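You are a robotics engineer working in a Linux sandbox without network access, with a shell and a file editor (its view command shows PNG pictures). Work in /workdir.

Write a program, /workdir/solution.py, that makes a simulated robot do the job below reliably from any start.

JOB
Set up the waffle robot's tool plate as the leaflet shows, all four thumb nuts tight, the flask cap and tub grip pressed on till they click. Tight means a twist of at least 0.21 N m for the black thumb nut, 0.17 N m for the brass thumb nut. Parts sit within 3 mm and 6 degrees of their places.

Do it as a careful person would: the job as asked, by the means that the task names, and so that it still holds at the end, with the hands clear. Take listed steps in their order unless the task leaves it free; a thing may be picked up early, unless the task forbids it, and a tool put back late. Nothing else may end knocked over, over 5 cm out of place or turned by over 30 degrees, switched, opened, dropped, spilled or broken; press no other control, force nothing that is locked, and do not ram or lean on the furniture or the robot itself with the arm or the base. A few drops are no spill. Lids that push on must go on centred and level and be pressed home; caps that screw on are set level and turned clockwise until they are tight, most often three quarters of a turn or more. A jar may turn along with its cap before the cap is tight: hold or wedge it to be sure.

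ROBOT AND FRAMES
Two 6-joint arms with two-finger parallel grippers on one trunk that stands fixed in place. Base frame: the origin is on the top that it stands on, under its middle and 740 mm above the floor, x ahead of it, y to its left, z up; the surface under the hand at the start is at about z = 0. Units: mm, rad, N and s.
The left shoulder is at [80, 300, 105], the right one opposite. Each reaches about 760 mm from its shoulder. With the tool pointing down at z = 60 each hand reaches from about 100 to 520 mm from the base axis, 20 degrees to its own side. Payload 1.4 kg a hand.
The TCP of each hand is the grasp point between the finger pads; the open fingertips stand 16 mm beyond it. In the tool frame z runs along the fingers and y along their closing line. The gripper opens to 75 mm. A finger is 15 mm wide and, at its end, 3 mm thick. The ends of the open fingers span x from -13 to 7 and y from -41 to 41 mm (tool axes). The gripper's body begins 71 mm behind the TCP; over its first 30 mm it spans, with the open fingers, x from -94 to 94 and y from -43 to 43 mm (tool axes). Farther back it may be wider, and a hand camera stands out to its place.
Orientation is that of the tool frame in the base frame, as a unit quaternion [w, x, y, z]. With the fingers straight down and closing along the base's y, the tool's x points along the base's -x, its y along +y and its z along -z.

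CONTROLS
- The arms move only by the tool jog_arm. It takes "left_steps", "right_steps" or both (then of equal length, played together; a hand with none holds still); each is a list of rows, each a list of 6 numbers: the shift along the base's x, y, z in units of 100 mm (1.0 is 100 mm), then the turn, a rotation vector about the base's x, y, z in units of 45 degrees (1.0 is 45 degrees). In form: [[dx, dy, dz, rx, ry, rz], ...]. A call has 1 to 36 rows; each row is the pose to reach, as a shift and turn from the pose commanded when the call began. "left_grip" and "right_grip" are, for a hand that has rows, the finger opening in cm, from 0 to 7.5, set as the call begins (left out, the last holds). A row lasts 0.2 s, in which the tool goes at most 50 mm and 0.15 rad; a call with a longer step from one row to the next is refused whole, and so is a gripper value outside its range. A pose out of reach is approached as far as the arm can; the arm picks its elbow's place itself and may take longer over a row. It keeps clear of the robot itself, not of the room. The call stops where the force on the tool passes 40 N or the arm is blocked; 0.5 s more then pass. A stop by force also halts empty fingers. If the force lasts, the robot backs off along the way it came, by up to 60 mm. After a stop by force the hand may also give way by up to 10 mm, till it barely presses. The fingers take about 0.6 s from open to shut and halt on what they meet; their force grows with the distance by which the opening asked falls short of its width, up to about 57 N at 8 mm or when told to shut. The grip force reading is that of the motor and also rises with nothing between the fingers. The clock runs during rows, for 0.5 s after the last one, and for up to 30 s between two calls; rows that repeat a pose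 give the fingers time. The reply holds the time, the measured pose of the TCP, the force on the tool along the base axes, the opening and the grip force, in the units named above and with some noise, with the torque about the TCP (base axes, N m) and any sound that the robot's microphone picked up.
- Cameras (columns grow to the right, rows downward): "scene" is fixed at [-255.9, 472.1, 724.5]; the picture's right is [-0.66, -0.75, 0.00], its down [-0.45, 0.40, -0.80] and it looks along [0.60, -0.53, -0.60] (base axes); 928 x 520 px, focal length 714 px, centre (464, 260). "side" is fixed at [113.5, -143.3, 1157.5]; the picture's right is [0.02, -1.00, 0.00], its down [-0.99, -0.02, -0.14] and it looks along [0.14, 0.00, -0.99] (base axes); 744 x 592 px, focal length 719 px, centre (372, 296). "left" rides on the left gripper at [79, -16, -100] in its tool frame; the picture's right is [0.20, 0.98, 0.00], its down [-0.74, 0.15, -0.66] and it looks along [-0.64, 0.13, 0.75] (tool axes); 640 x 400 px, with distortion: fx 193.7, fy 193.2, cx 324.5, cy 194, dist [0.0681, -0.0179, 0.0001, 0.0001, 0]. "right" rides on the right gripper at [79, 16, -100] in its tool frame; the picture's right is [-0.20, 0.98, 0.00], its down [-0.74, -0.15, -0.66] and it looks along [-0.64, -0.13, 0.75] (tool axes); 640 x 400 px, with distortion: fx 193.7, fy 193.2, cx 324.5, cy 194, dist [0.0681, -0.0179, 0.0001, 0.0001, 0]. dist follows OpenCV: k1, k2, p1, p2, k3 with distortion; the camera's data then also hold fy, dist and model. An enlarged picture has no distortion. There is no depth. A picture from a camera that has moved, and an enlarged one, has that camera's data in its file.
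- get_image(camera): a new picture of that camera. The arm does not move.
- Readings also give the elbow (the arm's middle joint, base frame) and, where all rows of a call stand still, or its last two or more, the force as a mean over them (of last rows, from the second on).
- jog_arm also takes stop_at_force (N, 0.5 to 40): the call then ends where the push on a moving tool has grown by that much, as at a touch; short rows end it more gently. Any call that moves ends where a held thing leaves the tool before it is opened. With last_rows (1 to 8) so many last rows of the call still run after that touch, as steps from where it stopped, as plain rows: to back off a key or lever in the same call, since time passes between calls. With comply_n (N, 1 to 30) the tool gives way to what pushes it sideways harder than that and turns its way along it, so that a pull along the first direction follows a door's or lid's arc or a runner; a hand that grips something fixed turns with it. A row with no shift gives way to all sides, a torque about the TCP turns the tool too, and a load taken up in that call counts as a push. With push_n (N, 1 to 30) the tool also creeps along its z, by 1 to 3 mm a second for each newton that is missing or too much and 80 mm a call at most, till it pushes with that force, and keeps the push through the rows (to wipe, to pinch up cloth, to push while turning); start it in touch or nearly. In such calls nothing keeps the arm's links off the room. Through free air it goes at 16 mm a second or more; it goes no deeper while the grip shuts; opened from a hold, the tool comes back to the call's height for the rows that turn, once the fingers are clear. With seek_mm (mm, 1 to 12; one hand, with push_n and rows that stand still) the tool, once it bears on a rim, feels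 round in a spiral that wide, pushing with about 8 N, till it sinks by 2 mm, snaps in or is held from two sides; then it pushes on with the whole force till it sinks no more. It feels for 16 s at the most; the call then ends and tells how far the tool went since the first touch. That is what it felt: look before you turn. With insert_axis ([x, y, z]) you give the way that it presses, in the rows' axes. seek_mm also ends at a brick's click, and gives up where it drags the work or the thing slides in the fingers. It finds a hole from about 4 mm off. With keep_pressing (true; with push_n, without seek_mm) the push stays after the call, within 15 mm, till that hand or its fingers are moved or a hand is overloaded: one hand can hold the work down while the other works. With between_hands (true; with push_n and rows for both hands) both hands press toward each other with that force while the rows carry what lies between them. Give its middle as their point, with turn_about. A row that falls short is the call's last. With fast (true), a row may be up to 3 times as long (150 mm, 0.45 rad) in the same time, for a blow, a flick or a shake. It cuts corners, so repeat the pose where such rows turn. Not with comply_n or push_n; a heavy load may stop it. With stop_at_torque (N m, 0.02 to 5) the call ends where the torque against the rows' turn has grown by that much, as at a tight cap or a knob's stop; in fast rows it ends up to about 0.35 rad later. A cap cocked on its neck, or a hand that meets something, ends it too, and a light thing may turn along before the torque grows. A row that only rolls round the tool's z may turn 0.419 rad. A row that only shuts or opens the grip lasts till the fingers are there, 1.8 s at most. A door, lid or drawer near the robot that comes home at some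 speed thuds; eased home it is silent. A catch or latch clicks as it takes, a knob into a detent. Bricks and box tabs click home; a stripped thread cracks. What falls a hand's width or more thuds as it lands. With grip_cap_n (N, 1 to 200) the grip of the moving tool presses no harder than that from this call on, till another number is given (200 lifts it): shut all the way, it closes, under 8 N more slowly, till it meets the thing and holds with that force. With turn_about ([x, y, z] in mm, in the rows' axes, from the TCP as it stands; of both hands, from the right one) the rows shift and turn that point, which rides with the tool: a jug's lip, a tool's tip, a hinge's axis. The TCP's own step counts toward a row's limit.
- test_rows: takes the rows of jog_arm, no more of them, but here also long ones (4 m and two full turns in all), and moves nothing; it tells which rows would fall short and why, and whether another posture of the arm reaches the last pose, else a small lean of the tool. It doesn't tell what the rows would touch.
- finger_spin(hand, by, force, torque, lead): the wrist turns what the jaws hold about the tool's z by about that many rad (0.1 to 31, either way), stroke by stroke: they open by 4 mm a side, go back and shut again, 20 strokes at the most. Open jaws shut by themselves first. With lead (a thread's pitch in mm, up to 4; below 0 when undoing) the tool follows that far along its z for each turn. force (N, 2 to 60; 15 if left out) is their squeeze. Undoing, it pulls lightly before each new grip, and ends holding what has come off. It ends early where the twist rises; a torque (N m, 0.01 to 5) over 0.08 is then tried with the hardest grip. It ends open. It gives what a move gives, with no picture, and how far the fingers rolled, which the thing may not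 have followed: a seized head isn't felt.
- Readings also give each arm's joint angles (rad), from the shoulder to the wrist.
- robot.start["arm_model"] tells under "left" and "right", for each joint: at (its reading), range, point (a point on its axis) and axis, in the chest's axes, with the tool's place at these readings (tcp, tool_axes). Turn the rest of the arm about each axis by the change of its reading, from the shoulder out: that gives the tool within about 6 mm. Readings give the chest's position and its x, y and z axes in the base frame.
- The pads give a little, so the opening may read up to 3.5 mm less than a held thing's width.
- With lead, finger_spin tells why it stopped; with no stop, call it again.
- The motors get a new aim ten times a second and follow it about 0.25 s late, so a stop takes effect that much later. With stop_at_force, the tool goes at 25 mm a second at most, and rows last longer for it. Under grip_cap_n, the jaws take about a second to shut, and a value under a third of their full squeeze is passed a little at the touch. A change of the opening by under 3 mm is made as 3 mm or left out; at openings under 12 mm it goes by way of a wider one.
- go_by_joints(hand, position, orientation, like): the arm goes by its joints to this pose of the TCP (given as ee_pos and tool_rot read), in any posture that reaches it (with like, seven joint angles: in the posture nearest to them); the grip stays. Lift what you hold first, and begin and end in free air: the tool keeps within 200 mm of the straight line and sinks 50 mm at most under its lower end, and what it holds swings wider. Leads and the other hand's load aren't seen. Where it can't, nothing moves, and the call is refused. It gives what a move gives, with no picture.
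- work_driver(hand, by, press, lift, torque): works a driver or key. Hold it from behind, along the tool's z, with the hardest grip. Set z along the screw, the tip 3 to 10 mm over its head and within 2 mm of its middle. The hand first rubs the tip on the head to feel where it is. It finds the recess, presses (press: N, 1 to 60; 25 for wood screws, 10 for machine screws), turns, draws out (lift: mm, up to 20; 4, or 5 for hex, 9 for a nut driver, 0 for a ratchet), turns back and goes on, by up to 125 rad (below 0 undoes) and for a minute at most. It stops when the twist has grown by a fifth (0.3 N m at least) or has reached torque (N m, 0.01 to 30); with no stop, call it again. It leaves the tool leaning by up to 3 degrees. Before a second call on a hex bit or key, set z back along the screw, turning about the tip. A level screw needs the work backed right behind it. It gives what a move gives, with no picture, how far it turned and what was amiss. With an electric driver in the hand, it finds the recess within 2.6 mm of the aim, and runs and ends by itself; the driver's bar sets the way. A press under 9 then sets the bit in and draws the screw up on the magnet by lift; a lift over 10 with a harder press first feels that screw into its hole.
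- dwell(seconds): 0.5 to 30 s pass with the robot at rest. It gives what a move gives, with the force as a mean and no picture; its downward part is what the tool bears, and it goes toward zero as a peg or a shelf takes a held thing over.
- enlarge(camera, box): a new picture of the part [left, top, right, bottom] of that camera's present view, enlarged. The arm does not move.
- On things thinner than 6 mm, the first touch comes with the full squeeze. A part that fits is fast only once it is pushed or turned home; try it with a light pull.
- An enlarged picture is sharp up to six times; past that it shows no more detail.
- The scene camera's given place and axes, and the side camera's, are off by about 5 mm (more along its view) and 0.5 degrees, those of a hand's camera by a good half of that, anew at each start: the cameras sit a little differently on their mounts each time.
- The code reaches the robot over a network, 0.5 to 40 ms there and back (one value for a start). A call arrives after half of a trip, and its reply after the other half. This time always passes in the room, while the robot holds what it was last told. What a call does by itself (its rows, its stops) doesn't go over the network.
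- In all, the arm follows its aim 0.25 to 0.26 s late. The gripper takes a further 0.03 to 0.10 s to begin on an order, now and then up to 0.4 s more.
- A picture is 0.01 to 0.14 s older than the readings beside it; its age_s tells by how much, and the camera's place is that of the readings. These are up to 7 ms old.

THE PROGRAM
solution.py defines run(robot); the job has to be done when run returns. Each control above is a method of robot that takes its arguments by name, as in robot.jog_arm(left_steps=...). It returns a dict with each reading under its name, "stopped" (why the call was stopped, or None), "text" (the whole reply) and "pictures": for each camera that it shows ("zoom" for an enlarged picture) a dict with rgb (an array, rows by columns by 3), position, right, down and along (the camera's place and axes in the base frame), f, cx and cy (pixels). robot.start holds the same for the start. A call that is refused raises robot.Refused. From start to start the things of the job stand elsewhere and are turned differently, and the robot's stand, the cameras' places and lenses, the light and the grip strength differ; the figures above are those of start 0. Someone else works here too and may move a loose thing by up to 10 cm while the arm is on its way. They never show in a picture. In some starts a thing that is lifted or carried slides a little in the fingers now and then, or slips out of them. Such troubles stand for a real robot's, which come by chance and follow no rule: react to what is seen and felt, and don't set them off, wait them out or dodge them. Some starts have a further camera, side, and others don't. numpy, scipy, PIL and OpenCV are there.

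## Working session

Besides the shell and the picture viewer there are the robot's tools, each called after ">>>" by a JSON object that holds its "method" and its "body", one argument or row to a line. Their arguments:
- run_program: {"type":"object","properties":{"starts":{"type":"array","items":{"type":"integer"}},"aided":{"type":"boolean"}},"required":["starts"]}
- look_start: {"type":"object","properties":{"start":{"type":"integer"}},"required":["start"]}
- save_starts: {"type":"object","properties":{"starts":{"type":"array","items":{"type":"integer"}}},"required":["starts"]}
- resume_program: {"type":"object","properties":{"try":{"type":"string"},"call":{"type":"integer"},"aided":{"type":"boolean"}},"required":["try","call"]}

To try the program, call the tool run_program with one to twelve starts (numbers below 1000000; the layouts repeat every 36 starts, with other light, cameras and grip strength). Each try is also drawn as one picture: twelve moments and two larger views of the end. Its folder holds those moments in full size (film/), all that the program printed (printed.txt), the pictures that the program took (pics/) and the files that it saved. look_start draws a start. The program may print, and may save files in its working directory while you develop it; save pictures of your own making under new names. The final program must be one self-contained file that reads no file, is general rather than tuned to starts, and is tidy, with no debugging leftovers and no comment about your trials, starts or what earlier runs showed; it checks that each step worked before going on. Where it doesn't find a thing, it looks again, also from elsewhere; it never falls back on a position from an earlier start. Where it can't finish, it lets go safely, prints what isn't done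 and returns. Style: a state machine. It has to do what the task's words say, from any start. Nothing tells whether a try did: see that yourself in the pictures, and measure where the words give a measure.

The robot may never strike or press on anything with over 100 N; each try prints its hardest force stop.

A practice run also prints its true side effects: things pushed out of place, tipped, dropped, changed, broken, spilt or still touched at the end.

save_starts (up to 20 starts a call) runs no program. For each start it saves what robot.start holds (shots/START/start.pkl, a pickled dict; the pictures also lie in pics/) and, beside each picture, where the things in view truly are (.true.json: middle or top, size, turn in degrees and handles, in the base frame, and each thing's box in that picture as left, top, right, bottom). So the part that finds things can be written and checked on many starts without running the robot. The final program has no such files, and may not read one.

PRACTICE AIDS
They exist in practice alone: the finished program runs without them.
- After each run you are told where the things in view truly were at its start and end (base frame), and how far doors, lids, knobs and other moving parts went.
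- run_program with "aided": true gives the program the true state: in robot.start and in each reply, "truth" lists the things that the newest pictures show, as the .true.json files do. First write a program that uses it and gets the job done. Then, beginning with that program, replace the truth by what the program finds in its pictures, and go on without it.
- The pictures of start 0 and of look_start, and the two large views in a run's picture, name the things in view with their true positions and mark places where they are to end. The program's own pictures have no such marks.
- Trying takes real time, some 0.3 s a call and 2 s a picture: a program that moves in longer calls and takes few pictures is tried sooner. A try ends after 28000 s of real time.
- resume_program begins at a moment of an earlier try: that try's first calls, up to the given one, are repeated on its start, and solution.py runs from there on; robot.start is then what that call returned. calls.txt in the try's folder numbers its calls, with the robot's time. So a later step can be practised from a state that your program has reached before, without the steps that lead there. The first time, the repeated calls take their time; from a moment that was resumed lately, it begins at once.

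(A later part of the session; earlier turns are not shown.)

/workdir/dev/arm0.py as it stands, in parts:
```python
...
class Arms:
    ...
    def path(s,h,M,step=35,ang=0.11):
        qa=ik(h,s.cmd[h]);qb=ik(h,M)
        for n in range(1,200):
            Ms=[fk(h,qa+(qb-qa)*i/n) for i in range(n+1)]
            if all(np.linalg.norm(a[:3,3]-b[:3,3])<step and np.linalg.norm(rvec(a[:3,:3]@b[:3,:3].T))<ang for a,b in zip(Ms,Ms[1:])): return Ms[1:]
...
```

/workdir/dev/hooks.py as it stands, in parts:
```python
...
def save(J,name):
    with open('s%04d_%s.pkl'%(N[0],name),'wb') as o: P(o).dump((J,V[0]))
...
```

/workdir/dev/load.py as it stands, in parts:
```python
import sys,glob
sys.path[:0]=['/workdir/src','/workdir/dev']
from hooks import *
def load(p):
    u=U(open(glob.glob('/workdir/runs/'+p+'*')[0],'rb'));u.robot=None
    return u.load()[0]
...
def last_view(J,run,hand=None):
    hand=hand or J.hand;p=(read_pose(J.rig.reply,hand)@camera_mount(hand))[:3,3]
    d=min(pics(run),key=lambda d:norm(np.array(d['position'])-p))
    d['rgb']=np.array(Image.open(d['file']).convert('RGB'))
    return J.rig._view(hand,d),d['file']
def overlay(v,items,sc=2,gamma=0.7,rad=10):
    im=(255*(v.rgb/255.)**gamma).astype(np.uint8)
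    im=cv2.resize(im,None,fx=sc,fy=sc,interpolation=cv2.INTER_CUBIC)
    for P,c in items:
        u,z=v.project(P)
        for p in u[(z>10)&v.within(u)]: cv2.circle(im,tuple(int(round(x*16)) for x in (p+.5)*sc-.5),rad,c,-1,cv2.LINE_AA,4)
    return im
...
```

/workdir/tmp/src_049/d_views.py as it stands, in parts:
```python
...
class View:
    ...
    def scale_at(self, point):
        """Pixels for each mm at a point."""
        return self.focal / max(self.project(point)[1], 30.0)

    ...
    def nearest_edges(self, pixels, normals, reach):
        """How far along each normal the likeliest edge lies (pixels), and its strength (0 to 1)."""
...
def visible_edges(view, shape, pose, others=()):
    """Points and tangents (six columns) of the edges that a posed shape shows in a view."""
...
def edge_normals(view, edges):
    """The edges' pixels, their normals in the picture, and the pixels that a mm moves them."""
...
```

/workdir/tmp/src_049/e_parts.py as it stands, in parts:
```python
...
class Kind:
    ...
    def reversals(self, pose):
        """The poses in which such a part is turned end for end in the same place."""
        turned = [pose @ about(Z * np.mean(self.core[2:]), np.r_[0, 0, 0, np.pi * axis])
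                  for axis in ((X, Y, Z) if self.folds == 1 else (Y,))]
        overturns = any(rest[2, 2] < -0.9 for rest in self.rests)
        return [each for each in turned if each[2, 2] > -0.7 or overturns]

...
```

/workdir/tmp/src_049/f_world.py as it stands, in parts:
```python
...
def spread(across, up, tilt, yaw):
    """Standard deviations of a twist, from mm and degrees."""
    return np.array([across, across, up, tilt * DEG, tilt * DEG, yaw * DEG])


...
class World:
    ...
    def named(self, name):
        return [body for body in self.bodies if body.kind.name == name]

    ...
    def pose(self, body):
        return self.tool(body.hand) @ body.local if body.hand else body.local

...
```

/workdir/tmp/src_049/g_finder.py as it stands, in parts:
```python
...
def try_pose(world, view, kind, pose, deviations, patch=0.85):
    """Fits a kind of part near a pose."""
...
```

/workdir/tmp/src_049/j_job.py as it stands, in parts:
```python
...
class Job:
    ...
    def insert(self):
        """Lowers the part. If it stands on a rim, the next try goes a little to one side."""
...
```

```bash
cd /workdir; r=runs/049_start53; python3 tmp/m.py tmp/o.png 3 0.6 $r/v271.jpg $r/v272.jpg $r/v273.jpg $r/v274.jpg $r/v275.jpg $r/v278.jpg; cat src/d_views.py | sed -n 150,276p
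```

```text
        strength = np.where((here >= before) & (here > after), contrast / (contrast + 1), 0)
        merit = strength * (here / (here.max(1, keepdims=True) + 1e-6)) ** 0.3
        best = np.arange(len(pixels)), (merit * np.exp(-1.4 * (offsets / reach) ** 2)).argmax(1)
        bend = np.minimum(before[best] - 2 * here[best] + after[best], -1e-6)
        fraction = np.clip(0.5 * (before[best] - after[best]) / bend, -0.5, 0.5)
        return offsets[best[1]] + step * fraction, strength[best]


def visible_edges(view, shape, pose, others=()):
    """Points and tangents (six columns) of the edges that a posed shape shows in a view."""
    points, tangents = shape.edges(apply(inv(pose), view.eye))
    edges = np.c_[apply(pose, points), tangents @ pose[:3, :3].T]
    sight = unit(edges[:, :3] - view.eye)
    edges = edges[view.shows(edges[:, :3]) & (abs((sight * edges[:, 3:]).sum(1)) < 0.96)]
    screens = [(other, view.pose @ place, 1.0) for other, place in view.screens]
    for other, place, grow in screens + [(*each, 0.3) for each in others]:
        if len(edges):
            back = inv(place)
            edges = edges[~other.hides(apply(back, edges[:, :3]), apply(back, view.eye), grow)]
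    return edges


def moved(edges, motion):
    return np.c_[apply(motion, edges[:, :3]), edges[:, 3:] @ motion[:3, :3].T]


def about(point, twist):
    """The motion of a twist about a point."""
    return nudged(shift(*point), twist) @ shift(*-point)


def edge_normals(view, edges):
    """The edges' pixels, their normals in the picture, and the pixels that a mm moves them."""
    pixels, depth = view.project(edges[:, :3])
    normals = unit(view.project(edges[:, :3] + 0.1 * edges[:, 3:])[0] - pixels)[:, ::-1] * (-1, 1)
    axes = view.pose[:3, :3]
    off_axis = ((pixels - view.centre) * normals).sum(1)[:, None]
    return pixels, normals, (normals @ axes[:, :2].T * view.focal - off_axis * axes[:, 2]) / depth[:, None]


def doubled(normals):
    """Multiplying an edge field by these and taking the real part tells how well it agrees."""
    return ((normals[..., 0] - 1j * normals[..., 1]) ** 2).astype(np.complex64)


def edge_spread(view, edges, centre, cov):
    """The standard deviation (pixels) that an uncertain twist gives the edges' places."""
    gains = edge_normals(view, edges)[2]
    rows = np.c_[gains, np.cross(edges[:, :3] - centre, gains)]
    return float(np.sqrt(np.percentile(((rows @ cov) * rows).sum(1), 90)))


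def search(view, edges, centre, cov):
    """The likely twist about a centre that lays the edges best on those of the picture."""
    spread = edge_spread(view, edges, centre, cov)
    finest = max(1.5, 0.6 * view.scale_at(centre))
    if spread < finest:
        return np.zeros(6)
    random = np.random.default_rng(0)
    edges = edges[random.permutation(len(edges))[:260]]
    agreement = doubled(edge_normals(view, edges)[1])
    values, vectors = np.linalg.eigh(cov)
    root = vectors * np.sqrt(np.maximum(values, 0))
    seeds, width, count = np.zeros((1, 6)), 1.2, 3000 if spread > 5 * finest else 800
    while True:
        blur = max(finest, spread * width / 4.5)
        draws = np.r_[seeds, np.repeat(seeds, count // len(seeds), 0)]
        draws[len(seeds):] += width * random.standard_normal((len(draws) - len(seeds), 6))
        twists = draws @ root.T
        turns = Rotation.from_rotvec(twists[:, 3:]).as_matrix()
        points = (edges[:, :3] - centre) @ turns.transpose(0, 2, 1) + centre + twists[:, None, :3]
        scores = (view.lookup(view.edge_field(blur), view.project(points)[0]) * agreement).real
        order = np.argsort(0.002 * (draws ** 2).sum(1) - scores.mean(1))
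        if spread * width < 1.5 * finest:
            return twists[order[0]]
        seeds, width, count = draws[order[:12]], width / 2.2, 720


@dataclass
class Fit:
    """Where a picture puts some edges."""
    motion: np.ndarray  # takes them from where they were expected to where they are seen
    information: np.ndarray  # of a further twist about the moved centre
    pull: np.ndarray  # the information times the further twist that the picture alone asks for
    support: float  # the share of the edges that the picture shows


def refine(view, edges, centre, cov, start, rounds=(2.5, 2.0, 1.5, 1.2, 1.0, 1.0)):
    """Fits edges to a picture by a twist that is expected within cov of the start."""
    scale = view.scale_at(centre)
    twist, unit_reach = np.zeros(6), max(2.0, 0.8 * scale)
    for widen in rounds:
        motion = about(centre + start[:3], twist) @ about(centre, start)
        now = moved(edges, motion)
        pixels, normals, gains = edge_normals(view, now)
        offsets, strengths = view.nearest_edges(pixels, normals, unit_reach * widen)
        closeness = 1 / (1 + (offsets / (0.35 * unit_reach * widen)) ** 2)
        weights = strengths * closeness / (3 * (0.4 ** 2 + (0.12 * scale) ** 2))
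        rows = np.c_[gains, np.cross(now[:, :3] - apply(motion, centre), gains)]
        information, pull = rows.T @ (rows * weights[:, None]), rows.T @ (weights * offsets)
        twist = np.linalg.solve(np.eye(6) + cov @ information, cov @ (pull + information @ twist))
    near = np.exp(-(offsets / (0.6 * unit_reach)) ** 4)
    return Fit(motion, information, pull, float(np.mean(np.minimum(1, 1.6 * strengths) * near)))


def ball_points(centre, radius):
    return centre + radius * unit(grid(*[(-1, 0, 1)] * 3))


def block_robot(view, links):
    """Marks where the arms (their links' frames, by hand) and the camera pole hide the table."""
    rods = [((0, 0, 0), (0, 0, 60), 60), ((0, 0, 60), (-300, 0, 800), 35)]
    for hand, frames in links.items():
        yaw, upper, elbow, pitch, swing, roll, tool = frames[:, :3, 3]
        rods += [(yaw * (1, 1, 0), yaw, 48), (upper, elbow, 55)]
        if hand != view.camera:
            knee = apply(frames[2], (20, 0, 60))
            rods += [(elbow, knee, 60), (knee, pitch, 45), (pitch, swing, 50),
                     (swing, apply(frames[4], (90, 0, 0)), 40),
                     (roll, apply(frames[6], (-44, 0, -75)), 50),
                     (apply(frames[6], (-30, -45, -60)), apply(frames[6], (-30, 45, -60)), 50),
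                     (apply(frames[6], (0, -25, -10)), apply(frames[6], (0, 25, -10)), 30),
                     (apply(frames[6], (0, 0, -115)), apply(frames[6], (88, 0, -111)), 32)]
    for start, end, radius in rods:
        stops = np.linspace(start, end, 5)
        for pair in zip(stops, stops[1:]):
            view.fill(view.blocked, np.vstack([ball_points(stop, radius) for stop in pair]))
```

View /workdir/tmp/o.png

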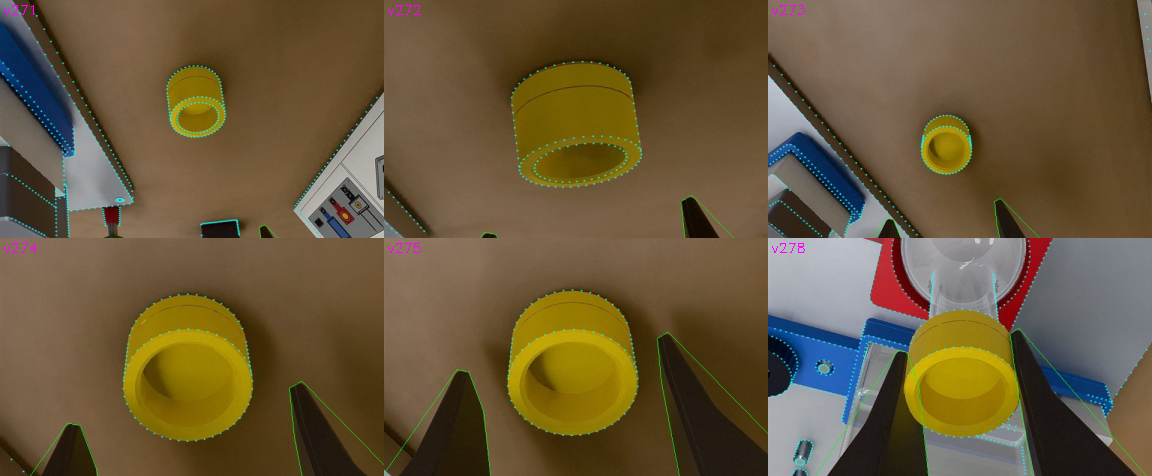

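```bash
cd /workdir; sed -n 1,150p src/c_shapes.py | sed -n 1,148p | head -150
```

```text
from b_kinematics import *

# ------------------------------------------------------------------------------------ shapes

CORNERS = ((1, 1), (1, -1), (-1, 1), (-1, -1))


def rounded_outline(width, length, radius, spacing):
    """Points and outward normals round a rectangle with rounded corners."""
    points, normals = [], []
    for quarter in range(4):
        normal = rot(Z * quarter * np.pi / 2) @ X
        tangent = np.cross(Z, normal)
        out, run = ((width / 2, length / 2 - radius), (length / 2, width / 2 - radius))[quarter % 2]
        for place in midpoints(max(2, round(2 * run / spacing)) if run > 0 else 0):
            points.append(normal * out + tangent * run * (2 * place - 1))
            normals.append(normal)
        for place in midpoints(max(round(radius * np.pi / 2 / spacing), 0 if run > 0 else 3)):
            normals.append(rot(Z * place * np.pi / 2) @ normal)
            points.append(normal * (out - radius) + tangent * run + radius * normals[-1])
    return np.array(points), np.array(normals)


def midpoints(count):
    return (np.arange(count) + 0.5) / max(count, 1)


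class Shape:
    """A thing in its own frame: the edges that it shows and the convex solids that it fills."""

    def __init__(self, spacing=2.0):
        self.spacing = spacing
        self.creases = np.zeros((0, 13))  # point, tangent, both faces' normals, needs both faces
        self.flanks = np.zeros((0, 7))  # centre, radius, slope, quadrant
        self.wires = np.zeros((0, 7))  # point on the axis, tangent, radius
        self.balls, self.solids = [], []
        self.opaque = None  # only so many of the solids hide its own edges
        self.planes = np.zeros((0, 16, 4))
        self.middle, self.radius = np.zeros(3), 0.0

    def ring(self, x, y, width, length, radius, z, kind, keep=None):
        """A level outline. Its kind tells from where it can be seen."""
        points, normals = rounded_outline(width, length, radius, self.spacing)
        points += (x, y, z)
        wall, face, hollow = {'top': (1, 1, 0), 'foot': (1, -1, 0), 'rim': (-1, 1, 0),
                              'mouth': (-1, -1, 0), 'floor': (-1, 1, 1), 'mark': (0, 1, 0),
                              'seam': (1, 0, 0), 'clear': (0, 0, 0)}[kind]
        ones = np.ones((len(points), 1))
        rows = np.c_[points, np.cross(Z, normals), normals * wall, ones * Z * face, ones * hollow]
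        self.creases = np.r_[self.creases, rows[keep(*points.T[:2])] if keep else rows]

    def line(self, start, end):
        places = midpoints(max(2, round(norm(np.subtract(end, start)) / self.spacing)))[:, None]
        along = np.subtract(end, start, dtype=float)
        rows = np.c_[start + places * along, places * 0 + unit(along), np.zeros((len(places), 7))]
        self.creases = np.r_[self.creases, rows]

    def flank(self, x, y, radii, heights, quadrant=(0, 0)):
        """An upright round wall, which shows an edge wherever the sight grazes it."""
        (r0, r1), (z0, z1) = radii, heights
        rows = [(x, y, z0 + (z1 - z0) * t, r0 + (r1 - r0) * t, (r1 - r0) / (z1 - z0), *quadrant)
                for t in midpoints(max(2, round((z1 - z0) / self.spacing)))]
        self.flanks = np.r_[self.flanks, rows]

    def wire(self, points, tangents, radius):
        """A thin round bar, which shows an edge on either side."""
        ones = np.ones((len(points), 1))
        self.wires = np.r_[self.wires, np.c_[points, ones * tangents, ones * radius]]

    def hull(self, corners):
        hull = ConvexHull(corners)
        planes = np.unique(hull.equations.round(4), axis=0)
        rows = max(len(planes), self.planes.shape[1])
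        padded = [np.resize(each, (rows, 4)) for each in (*self.planes, planes)]
        self.planes = np.array(padded)
        self.solids.append(hull.points[hull.vertices])
        corners = np.vstack(self.solids)
        self.middle = (corners.min(0) + corners.max(0)) / 2
        self.radius = norm(corners - self.middle).max()

    def solid(self, x, y, width, length, z0, z1, radius=0.0):
        angles = np.array([0, 30, 60, 90]) * DEG if radius > 3 else np.array([0, 90]) * DEG
        self.hull([(x + i * (width / 2 - radius * (1 - np.cos(a))),
                    y + j * (length / 2 - radius * (1 - np.sin(a))), z)
                   for i, j in CORNERS for a in angles for z in (z0, z1)])

    def block(self, x, y, width, length, z0, z1, radius=0.5, rings=('top', 'foot'), keep=None,
              corners=CORNERS, solid=True):
        for kind in rings:
            self.ring(x, y, width, length, radius, z1 if kind == 'top' else z0, kind, keep)
        for i, j in corners:
            self.flank(x + i * (width / 2 - radius), y + j * (length / 2 - radius),
                       (radius, radius), (z0, z1), (i, j))
        if solid:
            self.solid(x, y, width, length, z0, z1, radius)

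    def disc(self, x, y, diameter, z, kind):
        self.ring(x, y, diameter, diameter, diameter / 2, z, kind)

    def rod(self, x, y, diameter, z0, z1, rings=('top', 'foot')):
        self.block(x, y, diameter, diameter, z0, z1, diameter / 2, rings, corners=())
        self.flank(x, y, (diameter / 2, diameter / 2), (z0, z1))

    def pin(self, x, y, diameter, z0, z1, chamfer):
        tip = diameter - 2 * chamfer
        self.rod(x, y, diameter, z0, z1 - chamfer, rings=('foot',))
        self.block(x, y, tip, tip, z0, z1, tip / 2, rings=('top',), corners=())

    def tray(self, width, length, height, wall, floor):
        self.block(0, 0, width, length, 0, height, 4, solid=False)
        self.ring(0, 0, width - 2 * wall, length - 2 * wall, 0.3, height, 'rim')
        self.ring(0, 0, width - 2 * wall, length - 2 * wall, 0.3, floor, 'floor')
        self.walls(0, width, length, height, wall, floor)

    def walls(self, y, width, length, height, wall, floor):
        self.solid(0, y, width, length, 0, floor, 4)
        for side in (1, -1):
            self.solid(side * (width - wall) / 2, y, wall, length - 5, 0, height)
            self.solid(0, y + side * (length - wall) / 2, width - 5, wall, 0, height)

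    def edges(self, eye):
        """The points and tangents of the edges that an eye sees."""
        creases = self.creases
        sight = unit(eye - creases[:, :3])
        facing = np.c_[(sight * creases[:, 6:9]).sum(1), (sight * creases[:, 9:12]).sum(1)]
        shown = np.where(creases[:, 12] > 0, facing.min(1) > 0.08,
                         (facing.max(1) > 0.05) | ~creases[:, 6:12].any(1))
        found = [creases[shown, :6], *self._grazed_flanks(eye)]
        across = unit(np.cross(self.wires[:, 3:6], eye - self.wires[:, :3])) * self.wires[:, 6:]
        found += [np.c_[self.wires[:, :3] + side * across, self.wires[:, 3:6]] for side in (1, -1)]
        for height, radius, low, high in self.balls:
            sight = eye - height * Z
            near = radius / norm(sight)
            first = unit(np.cross(sight, (0.01, 0.02, 1)))
            angles = 2 * np.pi * midpoints(64)[:, None]
            out = first * np.cos(angles) + np.cross(unit(sight), first) * np.sin(angles)
            points = height * Z + radius * (unit(sight) * near + out * np.sqrt(1 - near ** 2))
            rows = np.c_[points, np.cross(unit(sight), out)]
            found.append(rows[(points[:, 2] > low) & (points[:, 2] < high)])
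        found = np.vstack(found)
        found = found[~self.hides(found[:, :3], eye, -0.3, self.opaque)]
        return found[:, :3], found[:, 3:]

    def _grazed_flanks(self, eye):
        flanks = self.flanks
        sight = eye - flanks[:, :3]
        cosine = (flanks[:, 3] + flanks[:, 4] * sight[:, 2]) / (norm(sight[:, :2]) + 1e-6)
        for side in (1, -1):
```

```bash
cd /workdir; cat > tmp/q.py <<'EOF'
import sys; sys.path.insert(0,'/workdir/dev')
from load import *
run='049_start53'
J=load(run+'/s1008_choose');w=J.world;b=w.named('cap')[0];k=b.kind
v,fn=last_view(J,run);pose=b.local;b.local=None
ims=[]
for each in (pose,*k.reversals(pose)):
    s=try_pose(w,v,k,each,spread(0.7,0.3,0.3,1));p=v.pose@s.seen
    e=visible_edges(v,k.shape,p);px,n,g=edge_normals(v,e);sc=v.scale_at(p[:3,3]);ur=max(2,.8*sc)
    o,st=v.nearest_edges(px,n,ur);sup=np.minimum(1,1.6*st)*np.exp(-(o/(.6*ur))**4)
    print(p[2,2].round(2),len(e),s.support,sup.sum())
    ims.append(overlay(v,[(e[sup>.5,:3],(0,255,0)),(e[sup<=.5,:3],(255,0,0))],2,0.8,30)[100:700,350:950])
Image.fromarray(np.hstack(ims)).save('tmp/o.png')
EOF
python3 tmp/q.py
```

```text
1.0 82 0.8908086752958455 72.98073962595427
-1.0 118 0.7977555575795691 94.43726805941485
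```

View /workdir/tmp/o.png

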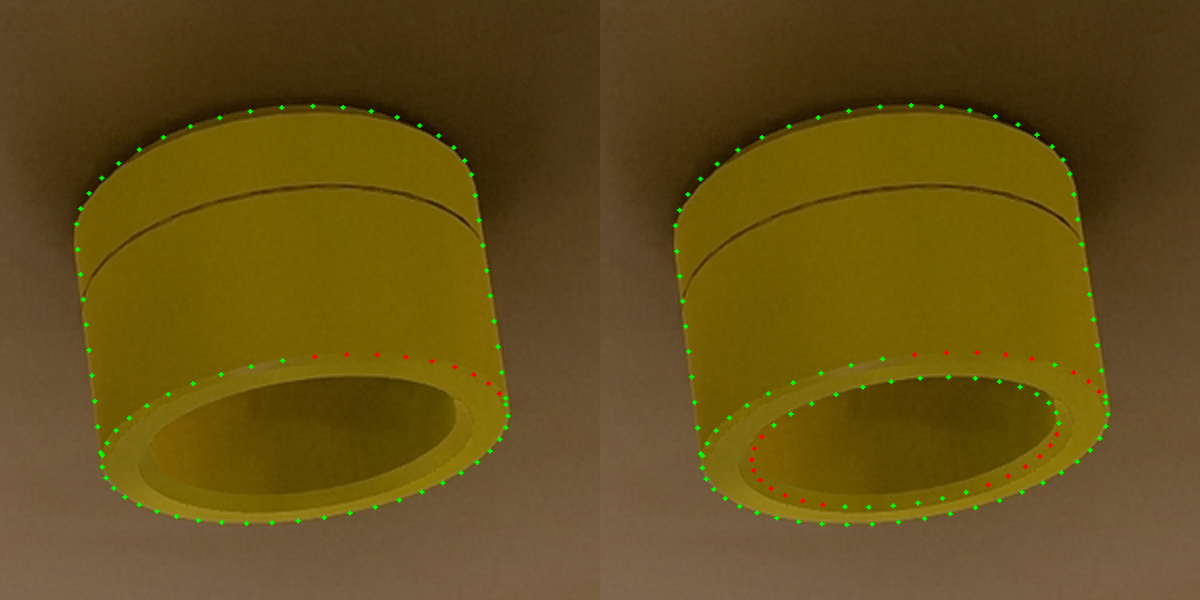

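```bash
cd /workdir; ls; wc -l src/*.py; cat dev/cfg.json; cat solution.py; cat dev/hooks.py
```

```text
dev
pics
runs
shots
solution.py
src
start0
tmp
    94 src/a_geometry.py
    87 src/b_kinematics.py
   367 src/c_shapes.py
   276 src/d_views.py
   181 src/e_parts.py
   345 src/f_world.py
   108 src/f_world2.py
   258 src/g_finder.py
   117 src/g_hunt.py
   305 src/h_planner.py
   268 src/i_rig.py
   517 src/j_job.py
  2923 total
{"keep":0,"drop":0.3}
import sys
sys.path.insert(0,'/workdir/dev')
from hooks import run
"""Development wrapper: logs calls, states and annotated views; supports resuming."""
import sys,os,time,pickle,json,traceback,copy,re
os.environ.setdefault('OMP_NUM_THREADS','1')
sys.path[:0]=['/workdir/src','/workdir/dev']
import j_job
from j_job import *
from data import draw
from PIL import Image
CFG=json.load(open('/workdir/dev/cfg.json'))
T0=time.time();LOG=None;N=[0];V=[0]
def log(*a):
    LOG.write('[%d|%ds] '%(N[0],time.time()-T0)+' '.join(str(x) for x in a)+'\n');LOG.flush()
def f(v,d=1): return '['+' '.join('%.*f'%(d,x) for x in v)+']'
def tw(t): return f(t[:3])+f(t[3:]/DEG)
STD=re.compile(r'^(t|(left|right)_[a-z_ ]+|chest [a-z]+|(left|right) joints allow.*):')
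class Proxy:
    def __init__(s,r): s.r=r;s.start=r.start;s.Refused=r.Refused
    def __getattr__(s,n):
        if n.startswith('__'): raise AttributeError(n)
        def call(**k):
            N[0]+=1
            try: r=getattr(s.r,n)(**k)
            except s.Refused as e: log('!! REFUSED',n,str(e)[:300]);raise
            if n not in('enlarge','get_image'):
                h=k.get('hand') or ('left' if 'left_steps' in k else 'right')
                extra=' | '.join(l for l in r['text'].split('\n') if l and not STD.match(l))
                o={a:(round(b,2) if isinstance(b,float) else b) for a,b in k.items() if not a.endswith('steps') and a!='hand'}
                rows=k.get(h+'_steps')
                if h+'_ee_pos' in r: log('   ',n[:6],h[0],len(rows) if rows else '',f(np.array(rows[-1][:3])*100) if rows else '',o or '','->',f(r[h+'_ee_pos']),'F',f(r[h+'_force'],0),'M',f(r[h+'_moment'],2),'gap',r[h+'_finger_gap'],r[h+'_gripper_force'],(r['stopped'] or '')[:90],extra[:60] if r['stopped'] else extra,'t%d'%r['t'])
                elif 'every row' not in r['text']: log('   ',n,r['text'][:400])
                if r.get('truth'): TRUTH[:]=r['truth']
            return r
        return call
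TRUTH=[]
_obs=World.observe
def observe(w,v):
    S=_obs(w,v);V[0]+=1
    log('  view',V[0],v.camera,' '.join('%s %.2f'%(b.kind.name,s) for b,s in S.items()))
    if CFG.get('pics',1):
        im=draw(w,v,1);Image.fromarray(im).save('v%03d.jpg'%V[0],quality=85)
    if CFG.get('keep'): pickle.dump((v.camera,v.rgb,v.given,v.focal,v.centre,v.pose,v.screens and [m for _,m in v.screens],[(b.kind.name,w.pose(b),b.hand) for b in w.found()]),open('v%03d.pkl'%V[0],'wb'))
    J=JOB[0]
    if J.body is not None and J.move is not None and J.body.hand and J.steps: log('      held err',tw(twist_between(J.target(),w.pose(J.body))),'slide',tw(twist_between(inv(J.move.grasp),J.body.local)))
    return S
World.observe=observe
_abs=World._absorb
def absorb(w,v,b,fit,gate):
    r=_abs(w,v,b,fit,gate)
    if not r and fit.support>0.6: log('      gated',b.kind.name,'%.2f %d/%d'%(fit.support,w.surprise,gate))
    return r
World._absorb=absorb
_play=Rig.play
RNG=[None];DROP=[0,0]
def play(rig,hand,rows,*a,**k):
    if DROP[0] and rig.load(hand) and len(rows)>5:
        DROP[0]=0;DROP[1]+=1;n=len(rows);b=rig.load(hand)
        i=RNG[0].integers(3,min(14,n-2)) if RNG[0].random()<0.5 else RNG[0].integers(3,n-2)
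        if CFG.get('drop_at'): i=int(CFG['drop_at']*(n-3))
        _play(rig,hand,rows[:i],True)
        log('!! DROP',b.kind.name,'row %d of %d at'%(i,n),f(rig.world.pose(b)[:3,3],0))
        w=b.width;b.width=0
        _play(rig,hand,rows[i:i+2],True,w+7);_play(rig,hand,[],True,0);b.width=w
        raise Slipped
    try: return _play(rig,hand,rows,*a,**k)
    finally:
        if len(rows): log('      at',f((read_pose(rig.reply,hand)-tool_pose(hand,rows[-1]))[:3,3]))
Rig.play=play
_add=Hunt.add
def add(h,v,places):
    t=time.time();r=_add(h,v,places);log('      hunt',h.kind.name,len(h.poses),'poses ->',None if r is None else f(r.pose[:3,3])+f(rotvec(r.pose)/DEG,0)+' %.2f %d %s'%(r.support,r.evidence,r.certain),'%ds'%(time.time()-t));return r
Hunt.add=add
LEFT=[17];JOB=[None];DROPPED=[]
class P(pickle.Pickler):
    def persistent_id(s,o):
        if isinstance(o,Kind): return ('kind',o.name)
        if isinstance(o,Proxy): return ('robot',)
        if isinstance(o,View): return ('none',)
        if isinstance(o,Grasps): return ('grasps',o.kind.name)
class U(pickle.Unpickler):
    def persistent_load(s,p):
        if p[0]=='robot': return s.robot
        if p[0]=='none': return None
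        k=KINDS.get(p[1],OPEN_FINGERS)
        return k if p[0]=='kind' else Grasps(k)
def save(J,name):
    with open('s%04d_%s.pkl'%(N[0],name),'wb') as o: P(o).dump((J,V[0]))
def wrap(name):
    fn=getattr(Job,name)
    def state(J,*a):
        if not a:
            with open('s%04d_%s.pkl'%(N[0],name),'wb') as o: P(o).dump((J,V[0])) if name in CFG.get('save',['choose','press','lose_load','search','put_back','back_off']) else None
            if not os.path.getsize(o.name): os.remove(o.name)
        m=J.move;info=''
        if name=='approach':
            T=J.grasp_pose();info='%s %s w%d tilt %d skew %d at %s -> %s'%(J.body.kind.name,m.hand,m.width,np.degrees(np.arcsin(-T[2,0])),m.skew/DEG,f(J.body.local[:3,3],0),'final' if m.final else f(m.target[:3,3],0))
        if name=='audit': info=' '.join('%s %s %.1f'%(b.kind.name,f((b.local-J.goal(st))[:3,3]),b.kind.mismatch(b.local,J.goal(st))[1]/DEG) for st,b in J.done.items())
        if name=='finish': info=' '.join('%s %s %.1f'%(b.kind.name,f((b.local-J.goal(st))[:3,3]),b.kind.mismatch(b.local,J.goal(st))[1]/DEG) for st,b in J.done.items() if b.local is not None)
        if name=='choose' and J.steps:
            info='%s try %d missing %s'%(J.step.label,J.tries,[b.kind.name for b in J.world.missing()])
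            if J.step.label==CFG.get('stop') or CFG.get('steps') and len(J.steps)<=LEFT[0]-CFG['steps']: log('STOP');return None
        if name in('release','press','insert') and J.body.hand: info=tw(twist_between(J.target(),J.world.pose(J.body)))
        if name in('check','run_down','tighten','reach_nut'): info=f((J.body.local-J.goal())[:3,3])+' %.1f'%(J.body.kind.mismatch(J.body.local,J.goal())[1]/DEG)
        log(name.upper(),info)
        DROP[0]=0
        if name=='carry' and CFG.get('drop'):
            p=CFG['drop'] if not isinstance(CFG['drop'],dict) else CFG['drop'].get(J.body.kind.name,CFG['drop'].get('*',0))
            if J.body not in DROPPED and DROP[1]<CFG.get('most_drops',99):
                DROPPED.append(J.body);DROP[0]=RNG[0].random()<p
        try: r=fn(J,*a)
        except (Slipped,Blocked) as e: log('!!',type(e).__name__);raise
        return r
    def outer(J,*a):
        return state(J,*a)
    outer.__name__=name
    setattr(Job,name,outer)
src=open('/workdir/src/j_job.py').read()
STATES=re.findall(r'def (\w+)\(self\)',src[src.index('# -- the states'):])
for n in STATES:
    if n not in CFG.get('nolog',[]): wrap(n)
def run(robot):
    global LOG,T0
    LOG=open('log.txt','w');T0=time.time();N[0]=V[0]=0;R=Proxy(robot)
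    RNG[0]=np.random.default_rng(int(time.time()*1e3)+os.getpid());DROP[:]=0,0;DROPPED[:]=[]
    try:
        if CFG.get('resume') and robot.start.get('t',0)>0:
            if isinstance(CFG['resume'],list):
                def far(p):
                    u=U(open('/workdir/runs/'+p,'rb'));u.robot=R;r=u.load()[0].rig.reply
                    return sum(norm(np.array(r[h+'_ee_pos'])-robot.start[h+'_ee_pos']) for h in SIDES)+abs(r['t']-robot.start['t'])/20
                CFG['resume']=min(CFG['resume'],key=far);log('resume',CFG['resume'])
            u=U(open('/workdir/runs/'+CFG['resume'],'rb'));u.robot=R;J,V[0]=u.load();JOB[0]=J
            m=re.search(r's(\d+)_(\w+)\.pkl',CFG['resume']);N[0]=int(m[1]);first=getattr(J,CFG.get('state') or m[2])
            for o,d in ((J,dict(done={},audits=0,view=None,reseats=0)),(J.world,dict(shunned=[])),(J.rig,dict(clicked=False,goal=np.eye(4)))):
                for a,b in d.items(): o.__dict__.setdefault(a,b)
            if CFG.get('fresh_steps',1): J.steps=[s for s in leaflet_steps() if s.label in [x.label for x in J.steps]]
            LEFT[0]=len(J.steps)
            if CFG.get('script'): exec(open(CFG['script']).read(),dict(globals(),J=J,R=R));return
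            J.survey=first;J.run()
        else:
            J=JOB[0]=Job(R)
            if CFG.get('skip'): J.steps=[s for s in J.steps if not any(k in s.label for k in CFG['skip'])]
            if CFG.get('script'): J.survey();exec(open(CFG['script']).read(),dict(globals(),J=J,R=R))
            else: J.run()
    except Exception: log(traceback.format_exc());print(traceback.format_exc()[-900:])
    import resource;print('real',round(time.time()-T0),'cpu',round(time.process_time()),'MB',resource.getrusage(0).ru_maxrss//1024)
```

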